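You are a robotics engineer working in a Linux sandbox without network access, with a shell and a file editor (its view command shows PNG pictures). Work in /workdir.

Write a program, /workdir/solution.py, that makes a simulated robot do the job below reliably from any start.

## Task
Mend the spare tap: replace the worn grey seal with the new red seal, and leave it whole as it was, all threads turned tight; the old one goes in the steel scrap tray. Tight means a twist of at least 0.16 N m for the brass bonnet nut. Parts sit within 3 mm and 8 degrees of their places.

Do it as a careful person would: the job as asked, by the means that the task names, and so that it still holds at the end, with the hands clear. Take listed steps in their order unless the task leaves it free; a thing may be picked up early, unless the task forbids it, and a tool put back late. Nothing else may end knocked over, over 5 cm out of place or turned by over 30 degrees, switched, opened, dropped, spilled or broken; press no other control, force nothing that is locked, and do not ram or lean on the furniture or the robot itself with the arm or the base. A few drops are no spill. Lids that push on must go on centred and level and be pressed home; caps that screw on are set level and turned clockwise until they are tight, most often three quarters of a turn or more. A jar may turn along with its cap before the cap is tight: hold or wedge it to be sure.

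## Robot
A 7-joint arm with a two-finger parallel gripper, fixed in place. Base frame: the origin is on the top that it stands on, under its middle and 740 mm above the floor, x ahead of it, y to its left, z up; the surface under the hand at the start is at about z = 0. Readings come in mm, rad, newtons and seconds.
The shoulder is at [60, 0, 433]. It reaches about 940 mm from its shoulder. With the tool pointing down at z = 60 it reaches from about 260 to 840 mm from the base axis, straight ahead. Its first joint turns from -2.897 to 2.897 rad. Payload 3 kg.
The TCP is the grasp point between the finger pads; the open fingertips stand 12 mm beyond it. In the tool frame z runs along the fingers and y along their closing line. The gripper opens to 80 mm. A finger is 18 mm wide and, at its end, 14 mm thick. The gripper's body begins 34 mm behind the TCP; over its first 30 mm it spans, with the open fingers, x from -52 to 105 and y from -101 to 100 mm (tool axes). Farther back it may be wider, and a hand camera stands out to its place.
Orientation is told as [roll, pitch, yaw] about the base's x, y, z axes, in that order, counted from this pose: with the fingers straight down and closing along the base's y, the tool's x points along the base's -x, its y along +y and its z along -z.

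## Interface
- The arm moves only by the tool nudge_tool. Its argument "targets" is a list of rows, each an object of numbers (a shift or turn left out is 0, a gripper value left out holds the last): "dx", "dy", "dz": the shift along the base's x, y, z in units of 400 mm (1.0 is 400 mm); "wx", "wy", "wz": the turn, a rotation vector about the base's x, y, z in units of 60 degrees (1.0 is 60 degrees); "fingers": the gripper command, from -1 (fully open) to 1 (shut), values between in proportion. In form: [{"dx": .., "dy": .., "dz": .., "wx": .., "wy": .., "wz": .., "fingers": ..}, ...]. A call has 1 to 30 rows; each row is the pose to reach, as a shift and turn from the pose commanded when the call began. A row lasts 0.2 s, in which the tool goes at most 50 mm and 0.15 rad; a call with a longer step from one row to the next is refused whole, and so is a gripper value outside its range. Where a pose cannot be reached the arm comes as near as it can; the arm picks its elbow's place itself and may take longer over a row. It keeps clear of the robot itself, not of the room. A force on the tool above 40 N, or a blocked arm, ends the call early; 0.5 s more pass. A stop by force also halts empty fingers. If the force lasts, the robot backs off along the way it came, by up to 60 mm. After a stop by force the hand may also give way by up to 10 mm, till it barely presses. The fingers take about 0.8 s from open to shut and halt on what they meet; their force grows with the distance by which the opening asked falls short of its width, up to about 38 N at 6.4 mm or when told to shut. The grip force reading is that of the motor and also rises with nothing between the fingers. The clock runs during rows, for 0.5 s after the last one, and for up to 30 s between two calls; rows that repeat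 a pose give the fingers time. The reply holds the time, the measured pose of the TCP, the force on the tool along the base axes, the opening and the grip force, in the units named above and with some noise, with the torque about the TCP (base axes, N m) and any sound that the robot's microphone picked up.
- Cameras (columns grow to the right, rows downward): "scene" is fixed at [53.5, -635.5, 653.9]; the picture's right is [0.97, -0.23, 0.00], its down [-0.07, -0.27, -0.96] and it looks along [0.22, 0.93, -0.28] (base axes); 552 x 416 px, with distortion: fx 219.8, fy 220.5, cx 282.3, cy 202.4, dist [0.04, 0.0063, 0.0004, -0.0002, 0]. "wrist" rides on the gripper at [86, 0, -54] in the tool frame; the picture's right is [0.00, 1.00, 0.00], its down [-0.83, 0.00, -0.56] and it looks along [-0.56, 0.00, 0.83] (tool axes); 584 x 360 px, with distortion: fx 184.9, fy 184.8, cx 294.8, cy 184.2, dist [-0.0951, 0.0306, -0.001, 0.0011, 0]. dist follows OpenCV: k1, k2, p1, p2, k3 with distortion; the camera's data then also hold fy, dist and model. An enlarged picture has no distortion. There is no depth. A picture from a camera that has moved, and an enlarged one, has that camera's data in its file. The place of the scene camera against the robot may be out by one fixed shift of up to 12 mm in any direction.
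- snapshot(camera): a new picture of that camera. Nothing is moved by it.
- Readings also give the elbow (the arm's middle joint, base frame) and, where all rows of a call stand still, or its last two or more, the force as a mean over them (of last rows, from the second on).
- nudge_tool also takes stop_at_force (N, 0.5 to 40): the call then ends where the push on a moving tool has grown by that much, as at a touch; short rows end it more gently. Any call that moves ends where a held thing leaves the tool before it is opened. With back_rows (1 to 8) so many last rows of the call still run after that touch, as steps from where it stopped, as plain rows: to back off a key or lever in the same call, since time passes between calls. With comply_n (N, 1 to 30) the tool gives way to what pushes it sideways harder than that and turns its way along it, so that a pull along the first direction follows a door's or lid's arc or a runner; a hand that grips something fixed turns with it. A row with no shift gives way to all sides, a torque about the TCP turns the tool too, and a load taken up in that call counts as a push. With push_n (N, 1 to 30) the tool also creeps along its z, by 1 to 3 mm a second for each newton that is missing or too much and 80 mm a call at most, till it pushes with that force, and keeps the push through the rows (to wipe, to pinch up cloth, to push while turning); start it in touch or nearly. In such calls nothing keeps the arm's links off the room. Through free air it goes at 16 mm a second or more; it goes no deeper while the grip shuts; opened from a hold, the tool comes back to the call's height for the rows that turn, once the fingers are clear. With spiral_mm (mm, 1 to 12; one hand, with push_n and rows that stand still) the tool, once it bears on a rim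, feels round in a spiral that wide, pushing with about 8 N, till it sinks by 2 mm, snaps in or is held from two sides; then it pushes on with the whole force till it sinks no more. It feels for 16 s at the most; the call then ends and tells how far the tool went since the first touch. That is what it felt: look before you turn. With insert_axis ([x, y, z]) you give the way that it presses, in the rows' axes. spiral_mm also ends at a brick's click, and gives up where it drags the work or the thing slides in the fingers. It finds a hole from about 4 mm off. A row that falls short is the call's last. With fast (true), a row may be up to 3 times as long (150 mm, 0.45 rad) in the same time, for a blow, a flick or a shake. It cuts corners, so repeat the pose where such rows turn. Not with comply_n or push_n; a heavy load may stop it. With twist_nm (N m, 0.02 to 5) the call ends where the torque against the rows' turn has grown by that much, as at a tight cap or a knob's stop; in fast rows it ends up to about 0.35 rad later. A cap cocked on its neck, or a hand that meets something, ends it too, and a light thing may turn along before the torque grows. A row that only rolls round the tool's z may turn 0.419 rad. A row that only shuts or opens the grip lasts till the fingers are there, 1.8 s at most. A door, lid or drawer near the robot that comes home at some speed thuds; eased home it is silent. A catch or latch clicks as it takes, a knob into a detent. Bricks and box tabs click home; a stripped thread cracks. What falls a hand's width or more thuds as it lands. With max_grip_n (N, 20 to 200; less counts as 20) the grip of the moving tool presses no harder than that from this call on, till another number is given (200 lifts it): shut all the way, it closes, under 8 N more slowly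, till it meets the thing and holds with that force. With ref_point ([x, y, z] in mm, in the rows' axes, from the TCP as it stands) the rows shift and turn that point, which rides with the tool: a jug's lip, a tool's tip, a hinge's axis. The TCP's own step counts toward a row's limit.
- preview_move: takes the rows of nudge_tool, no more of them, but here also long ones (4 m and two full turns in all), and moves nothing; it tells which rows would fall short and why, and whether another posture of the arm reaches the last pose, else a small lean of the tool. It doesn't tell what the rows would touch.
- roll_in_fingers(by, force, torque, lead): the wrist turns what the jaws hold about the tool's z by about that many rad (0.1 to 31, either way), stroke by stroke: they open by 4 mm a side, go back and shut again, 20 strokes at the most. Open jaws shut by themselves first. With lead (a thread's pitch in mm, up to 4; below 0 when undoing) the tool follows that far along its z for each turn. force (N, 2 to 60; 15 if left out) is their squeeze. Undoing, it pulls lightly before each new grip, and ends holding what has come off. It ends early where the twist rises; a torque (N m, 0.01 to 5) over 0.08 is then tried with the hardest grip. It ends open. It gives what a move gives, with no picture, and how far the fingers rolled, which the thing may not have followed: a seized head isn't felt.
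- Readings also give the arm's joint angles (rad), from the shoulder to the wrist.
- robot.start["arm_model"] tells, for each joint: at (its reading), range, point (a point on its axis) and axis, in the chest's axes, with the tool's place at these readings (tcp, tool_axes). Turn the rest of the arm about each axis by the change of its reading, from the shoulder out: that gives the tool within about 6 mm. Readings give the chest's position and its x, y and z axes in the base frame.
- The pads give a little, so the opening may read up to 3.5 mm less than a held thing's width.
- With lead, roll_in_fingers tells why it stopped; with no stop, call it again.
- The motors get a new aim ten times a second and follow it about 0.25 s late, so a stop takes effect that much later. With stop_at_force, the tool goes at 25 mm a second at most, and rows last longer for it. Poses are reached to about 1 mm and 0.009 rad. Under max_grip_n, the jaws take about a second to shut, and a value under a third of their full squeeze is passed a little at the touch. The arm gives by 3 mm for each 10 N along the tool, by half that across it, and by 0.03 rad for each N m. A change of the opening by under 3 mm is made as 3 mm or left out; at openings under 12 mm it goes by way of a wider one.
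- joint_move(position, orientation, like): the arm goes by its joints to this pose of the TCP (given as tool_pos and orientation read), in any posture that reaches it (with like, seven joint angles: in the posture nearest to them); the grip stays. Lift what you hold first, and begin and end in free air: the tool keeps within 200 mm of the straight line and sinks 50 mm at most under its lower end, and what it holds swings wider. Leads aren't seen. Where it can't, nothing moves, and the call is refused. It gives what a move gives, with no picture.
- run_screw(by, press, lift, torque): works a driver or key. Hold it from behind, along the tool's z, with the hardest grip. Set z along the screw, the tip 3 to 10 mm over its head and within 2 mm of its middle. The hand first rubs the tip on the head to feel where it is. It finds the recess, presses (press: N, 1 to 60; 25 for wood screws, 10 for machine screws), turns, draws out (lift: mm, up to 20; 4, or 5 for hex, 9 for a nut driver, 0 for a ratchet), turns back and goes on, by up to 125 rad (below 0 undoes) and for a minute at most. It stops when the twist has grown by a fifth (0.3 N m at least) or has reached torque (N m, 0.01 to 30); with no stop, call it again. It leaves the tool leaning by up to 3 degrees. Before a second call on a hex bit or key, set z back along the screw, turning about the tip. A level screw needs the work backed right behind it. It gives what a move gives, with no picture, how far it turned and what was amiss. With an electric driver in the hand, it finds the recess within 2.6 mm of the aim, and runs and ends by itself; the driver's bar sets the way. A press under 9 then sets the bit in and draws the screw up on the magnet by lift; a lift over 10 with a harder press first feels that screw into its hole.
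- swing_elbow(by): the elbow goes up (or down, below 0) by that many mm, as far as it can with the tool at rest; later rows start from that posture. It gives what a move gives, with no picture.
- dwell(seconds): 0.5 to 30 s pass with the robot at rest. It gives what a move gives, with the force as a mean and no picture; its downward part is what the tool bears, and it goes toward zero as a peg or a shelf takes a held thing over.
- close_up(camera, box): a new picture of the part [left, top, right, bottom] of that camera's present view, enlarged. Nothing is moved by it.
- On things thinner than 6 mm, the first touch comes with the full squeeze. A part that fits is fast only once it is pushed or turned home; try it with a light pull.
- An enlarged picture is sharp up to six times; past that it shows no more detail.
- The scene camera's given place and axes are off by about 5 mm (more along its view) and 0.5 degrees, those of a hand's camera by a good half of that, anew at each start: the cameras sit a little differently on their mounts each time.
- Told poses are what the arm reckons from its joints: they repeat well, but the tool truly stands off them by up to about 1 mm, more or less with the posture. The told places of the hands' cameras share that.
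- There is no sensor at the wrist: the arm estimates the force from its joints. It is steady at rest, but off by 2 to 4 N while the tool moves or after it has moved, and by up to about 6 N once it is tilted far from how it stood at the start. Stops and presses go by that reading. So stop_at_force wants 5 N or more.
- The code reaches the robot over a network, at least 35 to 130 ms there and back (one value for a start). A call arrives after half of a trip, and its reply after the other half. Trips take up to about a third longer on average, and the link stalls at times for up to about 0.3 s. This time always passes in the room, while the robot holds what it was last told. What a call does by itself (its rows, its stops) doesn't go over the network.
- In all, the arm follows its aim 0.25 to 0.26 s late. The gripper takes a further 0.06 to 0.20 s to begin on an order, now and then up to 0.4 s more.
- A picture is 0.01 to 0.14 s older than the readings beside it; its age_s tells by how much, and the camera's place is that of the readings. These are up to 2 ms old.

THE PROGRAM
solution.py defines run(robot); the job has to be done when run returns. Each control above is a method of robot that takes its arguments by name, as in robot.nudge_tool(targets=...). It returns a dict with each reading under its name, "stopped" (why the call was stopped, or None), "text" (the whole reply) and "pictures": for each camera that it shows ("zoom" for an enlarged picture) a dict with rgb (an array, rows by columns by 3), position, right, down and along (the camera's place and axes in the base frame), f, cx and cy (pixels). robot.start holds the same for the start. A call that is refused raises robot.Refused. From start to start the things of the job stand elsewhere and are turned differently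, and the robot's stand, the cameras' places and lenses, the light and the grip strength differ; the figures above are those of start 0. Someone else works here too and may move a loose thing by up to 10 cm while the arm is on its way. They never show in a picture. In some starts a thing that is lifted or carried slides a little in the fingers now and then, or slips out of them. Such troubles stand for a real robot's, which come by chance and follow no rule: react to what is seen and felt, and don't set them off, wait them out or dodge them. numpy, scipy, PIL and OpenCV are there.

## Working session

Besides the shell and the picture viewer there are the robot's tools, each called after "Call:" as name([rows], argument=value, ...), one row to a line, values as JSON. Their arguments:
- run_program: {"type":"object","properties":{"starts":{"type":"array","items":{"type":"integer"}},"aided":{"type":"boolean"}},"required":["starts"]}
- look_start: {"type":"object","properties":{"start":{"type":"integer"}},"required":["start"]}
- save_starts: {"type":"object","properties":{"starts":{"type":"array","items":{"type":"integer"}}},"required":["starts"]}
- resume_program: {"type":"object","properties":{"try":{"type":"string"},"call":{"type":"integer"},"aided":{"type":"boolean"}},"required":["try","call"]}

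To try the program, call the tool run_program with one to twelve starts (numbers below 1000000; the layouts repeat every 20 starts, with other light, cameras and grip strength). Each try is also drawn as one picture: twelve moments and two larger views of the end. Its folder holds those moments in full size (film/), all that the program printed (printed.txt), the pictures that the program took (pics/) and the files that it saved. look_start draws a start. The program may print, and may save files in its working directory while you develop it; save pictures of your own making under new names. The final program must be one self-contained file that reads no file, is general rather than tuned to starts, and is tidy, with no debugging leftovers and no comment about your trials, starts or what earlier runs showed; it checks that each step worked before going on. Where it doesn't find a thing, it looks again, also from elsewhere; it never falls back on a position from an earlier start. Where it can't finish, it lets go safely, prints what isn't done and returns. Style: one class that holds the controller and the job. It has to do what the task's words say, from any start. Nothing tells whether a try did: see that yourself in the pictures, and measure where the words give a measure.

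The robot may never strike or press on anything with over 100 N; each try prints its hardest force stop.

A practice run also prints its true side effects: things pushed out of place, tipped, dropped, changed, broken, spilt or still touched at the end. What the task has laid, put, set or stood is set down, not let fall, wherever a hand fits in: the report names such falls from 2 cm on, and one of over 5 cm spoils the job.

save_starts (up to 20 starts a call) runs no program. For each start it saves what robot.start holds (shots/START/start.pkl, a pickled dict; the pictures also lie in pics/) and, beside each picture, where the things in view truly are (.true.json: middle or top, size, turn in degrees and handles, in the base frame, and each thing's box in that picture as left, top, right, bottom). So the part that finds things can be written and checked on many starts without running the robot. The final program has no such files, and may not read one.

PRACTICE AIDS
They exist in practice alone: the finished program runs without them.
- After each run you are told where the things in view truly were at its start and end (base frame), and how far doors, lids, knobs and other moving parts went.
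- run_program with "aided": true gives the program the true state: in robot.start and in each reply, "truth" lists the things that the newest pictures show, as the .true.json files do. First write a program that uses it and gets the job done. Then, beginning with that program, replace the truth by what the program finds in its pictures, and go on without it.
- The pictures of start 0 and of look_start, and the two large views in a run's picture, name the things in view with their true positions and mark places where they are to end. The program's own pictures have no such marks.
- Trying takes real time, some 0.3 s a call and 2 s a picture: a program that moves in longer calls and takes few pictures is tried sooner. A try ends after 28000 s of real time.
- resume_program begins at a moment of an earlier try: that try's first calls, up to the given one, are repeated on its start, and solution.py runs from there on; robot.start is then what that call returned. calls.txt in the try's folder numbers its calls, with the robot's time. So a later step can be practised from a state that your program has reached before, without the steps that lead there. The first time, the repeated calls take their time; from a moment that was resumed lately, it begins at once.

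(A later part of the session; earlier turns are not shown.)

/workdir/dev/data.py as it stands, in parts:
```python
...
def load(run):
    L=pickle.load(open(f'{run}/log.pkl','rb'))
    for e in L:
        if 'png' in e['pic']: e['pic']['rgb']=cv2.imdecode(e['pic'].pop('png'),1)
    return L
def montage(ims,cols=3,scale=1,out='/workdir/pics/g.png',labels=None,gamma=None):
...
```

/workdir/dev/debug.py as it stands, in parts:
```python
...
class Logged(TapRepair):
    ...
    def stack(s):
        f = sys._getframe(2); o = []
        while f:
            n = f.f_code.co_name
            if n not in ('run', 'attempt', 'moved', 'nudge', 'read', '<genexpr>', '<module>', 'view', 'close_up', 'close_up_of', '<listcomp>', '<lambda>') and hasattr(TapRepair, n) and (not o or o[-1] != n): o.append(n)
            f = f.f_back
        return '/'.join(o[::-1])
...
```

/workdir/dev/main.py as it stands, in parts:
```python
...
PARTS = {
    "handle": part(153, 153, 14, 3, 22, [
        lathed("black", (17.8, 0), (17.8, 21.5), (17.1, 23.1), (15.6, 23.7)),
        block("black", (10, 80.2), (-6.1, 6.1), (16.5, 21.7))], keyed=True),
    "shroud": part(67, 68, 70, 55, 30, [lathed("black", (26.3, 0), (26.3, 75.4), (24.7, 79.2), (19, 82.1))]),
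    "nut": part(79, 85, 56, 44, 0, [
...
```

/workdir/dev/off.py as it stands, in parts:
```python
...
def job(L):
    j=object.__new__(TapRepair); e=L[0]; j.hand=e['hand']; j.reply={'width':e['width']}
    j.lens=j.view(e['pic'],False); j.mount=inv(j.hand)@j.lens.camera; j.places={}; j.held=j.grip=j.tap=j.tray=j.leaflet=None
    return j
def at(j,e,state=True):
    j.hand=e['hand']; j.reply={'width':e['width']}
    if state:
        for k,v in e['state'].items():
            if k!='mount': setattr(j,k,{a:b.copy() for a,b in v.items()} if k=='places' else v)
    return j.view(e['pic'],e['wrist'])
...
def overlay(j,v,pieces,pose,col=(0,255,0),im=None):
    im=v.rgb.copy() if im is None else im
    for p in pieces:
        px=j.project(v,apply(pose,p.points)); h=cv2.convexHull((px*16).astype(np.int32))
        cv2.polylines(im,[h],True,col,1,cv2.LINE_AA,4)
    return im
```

```bash
cd /workdir && f(){ sed 's/<lambda>//; s/ F \[[^]]*\]//; s/fetch\///' | cut -c1-230; }; grep -B5 "FAILED #137" runs/044_start116/trace.txt | f; sed -n '/^#46 /,/^#62 /p' runs/044_start116/trace.txt | f | cut -c1-150; sed -n '/dropped handle/,/FAILED/p' runs/044_start116/trace.txt | grep -E "fit|recognise h|release/fing|close_on" | f | cut -c1-125
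```

```text
EVENT recognise cartridge [-29.0, 434.0, 15.0] 0.97 ([-33.0, 435.0, 14.0], 'yaw', -176, 'tilt', 90) ([-33.0, 434.0, 16.0], 94.0, 90)
=====  cartridge
#135 530 pick/reach_for/travel/jump [-73.1, 431.9, 140.3] w 49.6 0.2 q [-0.01, 0.02, 1.78]
#136 532 pick/reach_for/travel/go/slide [-73.2, 431.7, 140.3] w 49.6 0.0 q [-0.35, -0.12, 1.99] out of reach, approached as far as the arm can: row 3 (row 3: the arm would meet the robot's body; short by 0.0 mm and 0.087 rad)
#137 532 pick/reach_for/travel/go/slide [-73.0, 431.5, 138.7] w 49.6 0.0 q [-0.35, -0.12, 1.99] out of reach, approached as far as the arm can: row 1 (row 1: the arm would meet the robot's body; short by 15.0 mm and 0.035 rad)
EVENT FAILED #137 RuntimeError('the hand was held up on its way') attempt/attempt/g//pick/reach_for/travel/go
#46 393 set_down/tumble/find_again/recognise/travel/go/slide [54.4, 499.0, 140.2] w 80.0 0.0 q [0.0, -0.01, 0.93]
EVENT recognise nut [54.0, 499.0, 15.0] 0.95 ([46.0, 506.0, 22.0], 'yaw', -89, 'tilt', 90) ([46.0, 506.0, 22.0], -179.0, 90)
#48 400 pick/reach_for/travel/jump [45.5, 536.8, 139.9] w 80.0 0.2 q [0.06, -0.08, -3.07]
#49 402 pick/reach_for/travel/go/slide [46.4, 536.2, 140.4] w 80.0 0.0 q [0.09, -0.07, -3.09]
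#50 403 pick/reach_for/travel/go/slide [46.2, 515.2, 80.6] w 66.1 0.1 q [0.07, -0.07, -3.09]
   fit nut match 0.83 at [46.6, 537.2, 21.8] rel [-40.7, 1.0, -47.7] rot [87.9, 0.7] | err [-18.6, 1.2, 40.0] yaw 88.1 truetilt 90
#52 404 pick/reach_for/go/slide [46.4, 513.9, 80.2] w 66.1 0.0 q [0.08, -0.06, -3.07]
#53 407 pick/reach_for/slide [46.1, 492.9, 21.7] w 66.1 0.0 q [0.06, -0.06, -3.06]
#54 409 pick/close_on/fingers [46.3, 492.8, 21.6] w 44.1 33.4 q [0.06, -0.06, -3.06]
#55 410 pick/back_off/slide [46.1, 498.2, 35.7] w 44.1 34.0 q [0.07, -0.06, -3.06]
   fit nut match 0.70 at [46.7, 543.0, 35.8] rel [-42.0, -0.2, 15.4] rot [90.0, 0.0] | err [-19.4, 0.1, 40.2] yaw 89.1 truetilt 90
   fit nut match 0.99 at [46.7, 543.9, 36.7] rel [-42.6, -0.2, 16.6] rot [90.0, 0.0] | err [-19.9, 0.1, 41.4] yaw 89.1 truetilt 90
#57 412 set_down/tumble/travel/go/slide [46.8, 529.1, 120.6] w 44.1 34.3 q [0.08, -0.05, -3.07]
#58 414 set_down/tumble/travel/jump [134.7, 583.0, 120.6] w 44.1 33.6 q [0.05, -0.07, -3.08]
#59 415 set_down/tumble/travel/jump [238.8, 621.6, 120.1] w 44.1 33.8 q [0.05, -0.06, -3.11]
#60 417 set_down/tumble/go/slide [238.7, 620.9, 119.3] w 44.1 34.1 q [0.06, -0.06, -3.11]
#61 419 set_down/tumble/go/slide [238.8, 621.4, 33.2] w 44.1 33.5 q [0.05, -0.06, -3.12]
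#62 422 set_down/tumble/lower/slide [238.5, 621.8, 24.8] w 44.1 33.7 q [0.06, -0.06, -3.11]
   fit handle match 0.59 at [224.8, 450.1, 25.3] rel [-0.5, -2.5, -115.3] rot [50.5, -0.2] | err [-41.6, -48.4, 25.0] yaw -61
   fit handle match 0.58 at [224.8, 450.1, 25.3] rel [-0.5, -2.5, -115.3] rot [50.5, -0.2] | err [-41.6, -48.4, 25.0] yaw -12
   fit handle match 0.53 at [224.4, 450.1, 2.9] rel [-0.1, -2.5, -137.7] rot [132.5, -0.0] | err [-41.2, -48.4, 2.6] yaw -97.
   fit handle match 0.59 at [229.2, 449.2, 11.1] rel [-4.6, -0.8, -129.5] rot [58.0, -0.2] | err [-45.7, -46.7, 10.7] yaw -17
   fit handle match 0.43 at [224.6, 450.1, 25.0] rel [-0.3, -2.5, -115.6] rot [69.2, -0.1] | err [-41.4, -48.4, 24.6] yaw -61
   fit handle match 0.44 at [216.0, 457.1, 17.9] rel [6.9, -11.0, -122.7] rot [48.6, 8.4] | err [-34.2, -56.9, 17.6] yaw -173
   fit handle match 0.49 at [224.7, 450.1, 3.2] rel [-0.3, -2.5, -137.4] rot [61.2, -0.2] | err [-41.4, -48.4, 2.9] yaw -169.
   fit handle match 0.42 at [224.7, 450.1, 3.3] rel [-0.3, -2.5, -137.3] rot [99.1, -0.1] | err [-41.4, -48.4, 2.9] yaw -131.
EVENT recognise handle [224.0, 448.0, 12.0] 0.68 None ([208.0, 422.0, 12.0], -29.0, 180)
   fit handle match 0.76 at [223.9, 450.9, 22.1] rel [46.5, -28.3, -118.2] rot [148.6, -0.1] | err [54.7, -33.2, 21.8] yaw 43
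   fit handle match 0.76 at [223.9, 450.9, 22.1] rel [46.5, -28.3, -118.2] rot [148.6, -0.1] | err [54.7, -33.2, 21.8] yaw -6
   fit handle match 0.68 at [223.7, 450.2, 0.7] rel [45.9, -28.1, -139.6] rot [153.2, -0.1] | err [54.1, -33.0, 0.4] yaw -175
   fit handle match 0.60 at [223.8, 450.4, 22.6] rel [46.1, -28.2, -117.7] rot [-105.0, -0.0] | err [54.3, -33.0, 22.4] yaw -
   fit handle match 0.46 at [223.9, 450.9, 22.1] rel [46.6, -28.3, -118.2] rot [-130.6, -0.1] | err [54.8, -33.1, 21.8] yaw -
   fit handle match 0.44 at [224.0, 451.1, -0.3] rel [46.7, -28.4, -140.6] rot [171.4, -0.1] | err [54.9, -33.3, -0.6] yaw -1
   fit handle match 0.47 at [222.6, 444.5, 7.0] rel [40.2, -26.8, -133.3] rot [152.9, -0.1] | err [48.4, -31.6, 6.8] yaw -175
   fit handle match 0.42 at [223.9, 450.8, 22.2] rel [46.4, -28.3, -118.1] rot [174.1, -0.1] | err [54.7, -33.1, 22.0] yaw -1
EVENT recognise handle [197.0, 403.0, 12.0] 0.76 ([224.0, 451.0, 10.0], 'yaw', 14, 'tilt', 180) ([208.0, 422.0, 12.0], -29.0,
   fit handle match 0.75 at [225.6, 449.3, 22.1] rel [2.1, -1.1, -39.2] rot [-90.3, 0.0] | err [9.3, 63.4, 20.1] yaw 55.6 tru
#174 601 pick/close_on/fingers [225.1, 449.7, 22.9] w 35.4 33.5 q [-0.5, 0.34, 1.75]
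   fit handle match 0.66 at [222.5, 450.5, 35.8] rel [1.3, -0.1, -1.0] rot [-91.3, 0.3] | err [10.6, 62.3, 20.4] yaw -1.6 tru
   fit handle match 0.95 at [220.4, 452.1, 37.2] rel [-0.6, 0.2, 1.2] rot [-91.7, 0.3] | err [8.7, 62.6, 22.6] yaw -145.9 tru
#185 619 set_down/tumble/release/fingers [76.1, 515.7, 23.2] w 57.4 0.1 q [-0.01, 0.01, -0.0]
   fit handle match 1.00 at [82.5, 521.0, 16.3] rel [16.0, 13.6, -123.8] rot [-43.3, 8.7] | err [-34.0, 6.1, 14.1] yaw 80.7 t
   fit handle match 1.00 at [82.5, 521.0, 16.2] rel [16.0, 13.6, -123.8] rot [-43.3, 8.7] | err [-34.0, 6.1, 14.1] yaw 80.7 t
   fit handle match 1.00 at [82.5, 521.0, 16.3] rel [16.0, 13.6, -123.8] rot [-43.3, 8.7] | err [-34.0, 6.1, 14.1] yaw 80.7 t
   fit handle match 1.00 at [82.5, 521.0, 16.2] rel [16.0, 13.6, -123.8] rot [-43.3, 8.7] | err [-34.0, 6.1, 14.1] yaw 80.7 t
   fit handle match 0.35 at [79.2, 501.4, 8.6] rel [1.9, -0.3, -131.5] rot [-55.7, 8.7] | err [-48.1, -7.8, 6.4] yaw 85.5 tru
   fit handle match 0.43 at [77.7, 499.4, 12.8] rel [-0.5, -1.1, -127.3] rot [-54.6, 8.7] | err [-50.5, -8.6, 10.7] yaw 86.6 
   fit handle match 0.37 at [77.9, 499.7, 12.3] rel [-0.2, -1.0, -127.8] rot [-54.7, 8.7] | err [-50.2, -8.5, 10.2] yaw 86.5 
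   fit handle match 0.37 at [86.8, 513.3, -9.6] rel [15.0, 4.9, -149.7] rot [-57.1, 0.1] | err [-35.0, -2.6, -11.7] yaw 75.5 
EVENT recognise handle [77.0, 500.0, 12.0] 1.0 ([81.0, 509.0, 16.0], 'yaw', -106, 'tilt', 90) ([110.0, 505.0, 14.0], 173.0, 9
   fit handle match 0.79 at [81.8, 522.7, 16.3] rel [4.6, 0.6, -59.1] rot [-92.1, 8.4] | err [-11.4, 29.9, 19.2] yaw 81.4 tru
#198 641 pick/close_on/fingers [81.6, 519.6, 16.4] w 35.7 33.7 q [-0.09, -0.07, 0.19]
   fit handle match 0.85 at [80.5, 518.2, 29.9] rel [3.2, 0.5, -1.2] rot [-90.8, 8.1] | err [-9.8, 30.6, 18.2] yaw 84.3 truet
#207 654 set_down/tumble/release/fingers [144.0, 483.4, 18.4] w 57.7 0.2 q [0.02, -0.02, 0.01]
EVENT recognise handle [145.0, 477.0, 12.0] 0.96 ([134.0, 431.0, 12.0], 'yaw', -180, 'tilt', 180) ([164.0, 423.0, 12.0], 77.0
   fit handle match 0.96 at [134.6, 430.5, 23.7] rel [-0.2, 0.6, -38.8] rot [90.8, -0.3] | err [8.3, -61.3, 22.0] yaw -167.0 
#220 680 pick/close_on/fingers [134.7, 430.5, 23.8] w 35.4 34.0 q [0.06, -0.06, -3.05]
   fit handle match 0.94 at [136.0, 435.0, 37.9] rel [0.3, -0.0, -0.1] rot [90.4, 0.0] | err [7.0, -61.0, 22.7] yaw 0.0 truet
#229 697 set_down/tumble/release/fingers [76.7, 515.3, 23.6] w 57.4 0.1 q [-0.01, 0.01, -0.0]
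   fit handle match 0.63 at [74.3, 519.4, 13.2] rel [11.3, 16.5, -126.9] rot [145.2, 8.4] | err [42.0, -38.2, 10.8] yaw -131.
   fit handle match 0.61 at [74.2, 519.2, 13.7] rel [11.1, 16.5, -126.4] rot [145.2, 8.4] | err [41.8, -38.3, 11.4] yaw -131.
   fit handle match 0.63 at [74.3, 519.4, 13.2] rel [11.3, 16.5, -126.9] rot [145.2, 8.4] | err [42.0, -38.2, 10.8] yaw -131.
   fit handle match 0.61 at [74.2, 519.2, 13.7] rel [11.1, 16.5, -126.3] rot [145.2, 8.4] | err [41.8, -38.3, 11.4] yaw -131.
   fit handle match 0.50 at [73.6, 507.3, 19.9] rel [3.6, 7.2, -120.2] rot [147.5, -0.2] | err [34.3, -47.6, 17.5] yaw -148.1
   fit handle match 0.39 at [74.2, 518.6, 14.4] rel [10.8, 16.0, -125.7] rot [-36.9, 8.8] | err [41.5, -38.8, 12.0] yaw 29.6 
   fit handle match 0.35 at [73.3, 505.2, -0.9] rel [2.2, 5.7, -141.0] rot [149.5, -0.2] | err [32.8, -49.0, -3.2] yaw -135.4
   fit handle match 0.47 at [73.5, 507.2, -1.0] rel [3.4, 7.3, -141.0] rot [156.0, -0.2] | err [34.1, -47.5, -3.3] yaw -128.9
EVENT recognise handle [74.0, 499.0, 12.0] 0.87 ([73.0, 508.0, 16.0], 'yaw', -259, 'tilt', 97) ([42.0, 506.0, 14.0], -129.0, 
   fit handle match 0.65 at [72.4, 519.7, 17.5] rel [2.9, 0.5, -56.2] rot [86.1, 8.0] | err [-13.1, -54.1, 11.6] yaw -129.5 t
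#242 718 pick/close_on/fingers [72.3, 516.7, 17.1] w 35.7 33.6 q [0.01, -0.05, -0.03]
   fit handle match 0.88 at [70.5, 524.6, 31.4] rel [3.1, 1.4, 1.3] rot [87.5, 8.0] | err [-12.1, -52.3, 11.8] yaw -128.5 tru
   fit handle match 1.00 at [71.8, 523.4, 33.6] rel [1.1, 0.2, 3.0] rot [87.3, 8.0] | err [-14.0, -53.6, 13.5] yaw -128.6 tru
#251 731 set_down/tumble/release/fingers [159.2, 508.3, 17.9] w 57.7 0.1 q [0.01, -0.01, 0.0]
   fit handle match 0.62 at [163.8, 511.7, 8.4] rel [15.4, 12.3, -132.1] rot [142.1, 8.4] | err [43.2, -40.7, 6.1] yaw -130.3
   fit handle match 0.58 at [163.7, 511.7, 8.5] rel [15.3, 12.3, -132.0] rot [142.1, 8.4] | err [43.0, -40.7, 6.2] yaw -130.3
   fit handle match 0.63 at [163.8, 511.7, 8.5] rel [15.3, 12.3, -132.0] rot [142.1, 8.4] | err [43.1, -40.7, 6.2] yaw -130.3
   fit handle match 0.63 at [163.8, 511.7, 8.4] rel [15.4, 12.3, -132.1] rot [142.1, 8.4] | err [43.2, -40.7, 6.0] yaw -130.3
   fit handle match 0.42 at [157.7, 498.6, 21.6] rel [4.1, 3.3, -118.9] rot [144.5, -0.2] | err [31.8, -49.7, 19.3] yaw 47.2 
   fit handle match 0.32 at [158.0, 487.1, 14.1] rel [-0.9, -7.1, -126.4] rot [153.4, 8.4] | err [26.8, -60.1, 11.8] yaw -136
   fit handle match 0.33 at [158.0, 487.0, 14.2] rel [-1.0, -7.1, -126.3] rot [153.4, 8.4] | err [26.8, -60.1, 11.9] yaw -136
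   fit handle match 0.44 at [157.7, 500.0, -0.8] rel [4.6, 4.6, -141.3] rot [153.5, -0.2] | err [32.4, -48.4, -3.2] yaw -127.
EVENT recognise handle [155.0, 494.0, 12.0] 0.88 ([158.0, 499.0, 16.0], 'yaw', 85, 'tilt', 97) ([126.0, 504.0, 14.0], -142.0,
   fit handle match 0.62 at [159.4, 511.0, 17.1] rel [3.4, 0.1, -56.2] rot [87.9, 3.8] | err [-13.5, -54.6, 11.1] yaw -133.2 
#263 750 pick/close_on/fingers [159.5, 508.1, 16.8] w 35.7 33.9 q [0.01, -0.03, -0.01]
   fit handle match 0.78 at [161.7, 515.1, 30.8] rel [2.5, -1.2, 1.2] rot [90.0, 3.8] | err [-13.3, -54.9, 10.9] yaw -132.1 t
   fit handle match 0.85 at [159.6, 513.5, 34.4] rel [-0.6, 0.6, 3.9] rot [89.9, 3.8] | err [-16.3, -53.0, 13.6] yaw -132.0 t
#272 763 set_down/tumble/release/fingers [158.8, 508.7, 16.6] w 57.7 0.0 q [0.03, -0.04, 0.02]
   fit handle match 0.62 at [160.6, 510.7, 14.0] rel [13.6, 11.9, -126.3] rot [140.4, 8.7] | err [38.5, -41.4, 11.9] yaw -130
   fit handle match 0.58 at [160.5, 510.7, 14.2] rel [13.5, 11.9, -126.1] rot [140.4, 8.7] | err [38.4, -41.3, 12.1] yaw -130
   fit handle match 0.61 at [160.5, 510.7, 14.2] rel [13.5, 11.9, -126.2] rot [140.4, 8.7] | err [38.4, -41.3, 12.1] yaw -130
   fit handle match 0.57 at [160.5, 510.7, 14.2] rel [13.5, 11.9, -126.2] rot [140.4, 8.7] | err [38.4, -41.3, 12.1] yaw -130
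   fit handle match 0.47 at [156.8, 499.3, 21.8] rel [5.0, 3.5, -118.5] rot [143.1, 0.1] | err [29.9, -49.8, 19.7] yaw 143.0 
   fit handle match 0.37 at [157.4, 502.0, -0.3] rel [6.8, 5.5, -140.6] rot [153.2, 0.1] | err [31.7, -47.7, -2.3] yaw -126.4
   fit handle match 0.39 at [157.7, 503.3, 21.5] rel [7.6, 6.6, -118.8] rot [150.0, 0.1] | err [32.5, -46.6, 19.5] yaw -114.7
   fit handle match 0.39 at [157.7, 503.2, 21.5] rel [7.5, 6.6, -118.8] rot [149.7, 0.1] | err [32.5, -46.7, 19.4] yaw 49.4 t
EVENT recognise handle [154.0, 493.0, 12.0] 0.94 ([158.0, 500.0, 15.0], 'yaw', 85, 'tilt', 97) ([126.0, 505.0, 14.0], -143.0,
   fit handle match 0.67 at [159.3, 511.7, 16.7] rel [2.6, 0.6, -57.0] rot [87.4, 4.6] | err [-13.0, -54.3, 10.8] yaw -132.2 
#284 781 pick/close_on/fingers [158.3, 508.9, 16.5] w 35.7 34.1 q [0.03, -0.05, 0.02]
   fit handle match 0.81 at [161.5, 515.9, 31.1] rel [2.7, -1.5, 1.2] rot [89.5, 4.6] | err [-12.4, -55.9, 11.4] yaw -132.0 t
#293 794 set_down/tumble/release/fingers [158.6, 508.4, 18.7] w 57.7 0.0 q [0.03, -0.04, 0.02]
   fit handle match 0.72 at [159.5, 510.5, 11.3] rel [9.6, 12.4, -129.4] rot [141.2, 8.4] | err [40.1, -40.8, 8.9] yaw -130.4
   fit handle match 0.70 at [159.5, 510.5, 11.3] rel [9.6, 12.4, -129.4] rot [141.2, 8.4] | err [40.1, -40.8, 8.9] yaw -130.4
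   fit handle match 0.69 at [159.4, 510.4, 11.3] rel [9.6, 12.4, -129.4] rot [141.2, 8.4] | err [40.0, -40.8, 9.0] yaw -130.4
   fit handle match 0.70 at [159.5, 510.4, 11.3] rel [9.6, 12.4, -129.4] rot [141.2, 8.4] | err [40.1, -40.8, 9.0] yaw -130.4
   fit handle match 0.44 at [154.5, 497.9, 21.3] rel [-0.5, 3.4, -119.3] rot [143.4, -0.2] | err [30.0, -49.7, 19.0] yaw -100
   fit handle match 0.33 at [155.7, 499.7, -2.0] rel [1.4, 4.6, -142.7] rot [152.4, -0.2] | err [31.8, -48.6, -4.3] yaw -127.
   fit handle match 0.34 at [155.8, 499.7, -2.2] rel [1.5, 4.5, -142.9] rot [152.5, -0.2] | err [31.9, -48.6, -4.5] yaw -127.
   fit handle match 0.35 at [155.9, 502.4, 20.8] rel [2.8, 6.8, -119.9] rot [151.3, -0.2] | err [33.3, -46.3, 18.5] yaw -123.
EVENT recognise handle [156.0, 494.0, 12.0] 0.89 ([155.0, 499.0, 15.0], 'yaw', 84, 'tilt', 96) ([124.0, 504.0, 14.0], -143.0,
```

```bash
cd /workdir && cat > dev/t4.py <<'E'
from off import *
import sys,re
ims=[];lab=[]
L=load('/workdir/runs/'+sys.argv[1]); j=job(L)
for i,e in enumerate(L):
    if re.search(sys.argv[2],f"{e['name']} {e['tag']}"):
        j.mount=e['state']['mount']; v=at(j,e); im=v.rgb
        if e.get('fits') and not e['tag'].endswith('recognise'): im=overlay(j,v,PARTS[e['name']].pieces,e['fits'][-1][1])
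        elif e['tag'].endswith('recognise') and i+1<len(L) and e['name'] in L[i+1]['state']['places']: im=overlay(j,v,PARTS[e['name']].pieces,L[i+1]['state']['places'][e['name']])
        ims.append(im); lab.append(f"{e['call']} {e['tag'][-12:]}")
montage(ims[:int(sys.argv[5]) if len(sys.argv)>5 else 99],int(sys.argv[3]),float(sys.argv[4]),labels=lab,gamma=0.7)
E
cp dev/t4.py dev/show.py; ./p dev/show.py 044_start116 '^(handle|new seal) (recover|fetch).*(recognise|look_in_hand)$' 5 0.46
```

```text
(no output)
```

View /workdir/pics/g.png

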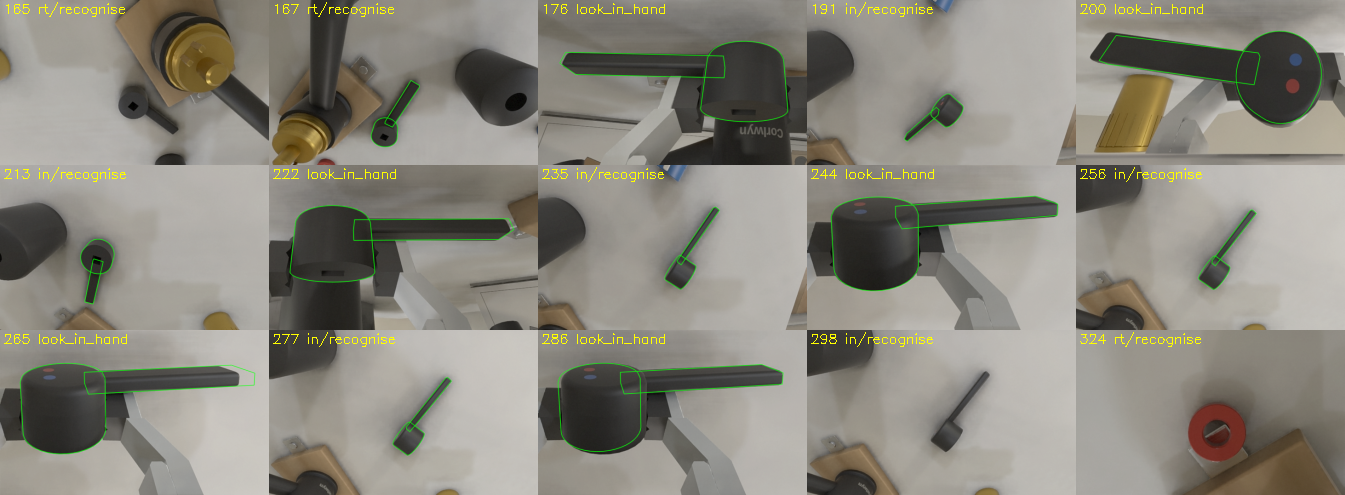

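```bash
cd /workdir; ls; ls dev; wc -l dev/main.py; grep -n "    def " dev/main.py | awk '{printf "%s ", $0; if (NR%3==0) print ""}' | sed 's/    def //g' | cut -c1-260
```

```text
dev
p
pics
runs
shots
solution.py
start0
aided1.py
aided2.py
ba.py
build.sh
data.py
debug.py
dims.py
dims2.py
dr.sh
e1.py
e10.py
e2.py
e3.py
e4.py
e5.py
e6.py
e7.py
e8.py
e9.py
ed.py
fit.py
fiterr.py
grid.py
lib.py
main.py
main_v1.py
mk.py
mk.sh
off.py
pushes.py
rs.sh
show.py
surv.pkl
surv.py
t1.py
t2.py
t3.py
t4.py
t5.py
t6.py
x1.py
x2.py
x3.py
x4.py
xd.py
xr.py
xr_.py
1440 dev/main.py
153:__init__(self, robot): 166:read(self, reply): 174:moved(self, reply, goal): 
187:nudge(self, poses, opening=None, **options): 196:slide(self, goal, step=30, turn=None, **options): 208:go(self, goal, **options): 
216:rise(self, height): 219:back_off(self, z): 227:fingers(self, opening): 
230:lower(self, goal, beyond=3.0): 236:push(self, home, least): 250:ease_off(self): 
258:roll(self, by, **options): 262:turn_back(self): 271:bearing(position): 
276:wrist_swing(self, position, heading): 280:posture(self, hand): 299:upright(self, position, heading): 
309:jump(self, goal): 325:travel(self, goal, opening=None): 353:on_tap(self, name): 
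357:stands(self, name): 360:obstacles(self, without=()): 383:clearance(self, obstacles, hand, width, carried=None): 
398:hands(self, position, headings, pitches=((0, 0),)): 409:roomiest(self, hands, width, without=(), carried=None): 421:openness(self, spot, obstacles): 
425:free_spots(self): 439:viewpoint(self, spot): 441:    hidden(hand): 
455:view(self, picture, on_wrist=True): 466:moved_to(view, camera): 469:snapshot(self, camera="wrist"): 
472:close_up(self, points): 483:scale_at(view, point): 488:project(view, points): 
501:sample(image, pixels, outside=None): 508:likeness(view, colour): 520:outline(self, view, pieces, pose, others): 
550:edges(self, view, pieces, pose, others, reach): 566:shape(self, name): 574:fit(self, view, name, pose, freedom, reaches=(5, 3, 2, 1.2, 0.8, 0.8)): 
608:close_up_of(self, name, pose, margin=8): 612:fit_on_tap(self, view, name, guess): 623:measure(self, name): 
637:rib_to_the_back(self, view, pose): 652:look_in_hand(self): 664:in_picture(self, view, points): 
669:solids(self, without=()): 678:gripper_solids(view): 686:ground(centre, reach, z): 
691:in_sight(self, view, grid, without=()): 702:find_leaflet(self, views): 718:    cover(face): 
730:    agreement(face): 744:map_table(self, views): 760:table_margin(self, points): 
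764:from_above(self, views, grid, colour, operation, size, without): 774:spot_tray(self, views, centre, reach): 790:spot_colour(self, name, views, centre, reach): 
802:floor_at(self, spot): 809:ways_to_lie(name): 822:recognise(self, name, spot): 
850:tap_evidence(self, view, spots): 856:    read(colour, *offsets): 868:find_dots(self, view, centre, leeway): 
890:calibrate(self, sightings): 895:    misses(x): 913:look_round(self, centre, count): 
922:find_tap(self): 946:survey(self): 953:    sight_dots(): 
984:search_grounds(self, spot): 992:find_tray(self, spot): 999:find_part(self, name, last): 
1019:find_again(self, name, spot): 1029:heading_for(self, name): 1033:suits_tap(self, name, turn): 
1038:grasp_pose(self, name, without=None): 1062:over(self, name, hand): 1067:make_room(self, name): 
1080:sweep(self, name): 1113:reach_for(self, name): 1136:close_on(self, name): 
1143:pick(self, name): 1159:lift_off(self, name): 1165:fetch(self, name): 
1174:unscrew(self): 1186:tap_top(self): 1190:underside(self): 
1194:carrying_to(self, position, heading, yaw=None): 1204:release(self): 1218:clings(self, name): 
1223:twist_free(self, name): 1231:park(self, name): 1248:tumble(self, name): 
1274:set_down(self, name): 1277:move_aside(self, name): 1281:take_off(self, name): 
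1285:scrap(self, name): 1314:in_tray(self, name): 1317:put_on(self, name): 
1349:press_seal_home(self): 1365:tighten(self): 1375:in_hand(self, name, shift): 
1382:recover(self, name): 1399:attempt(self, step, name): 1409:withdraw(self): 
1423:run(self): 
```

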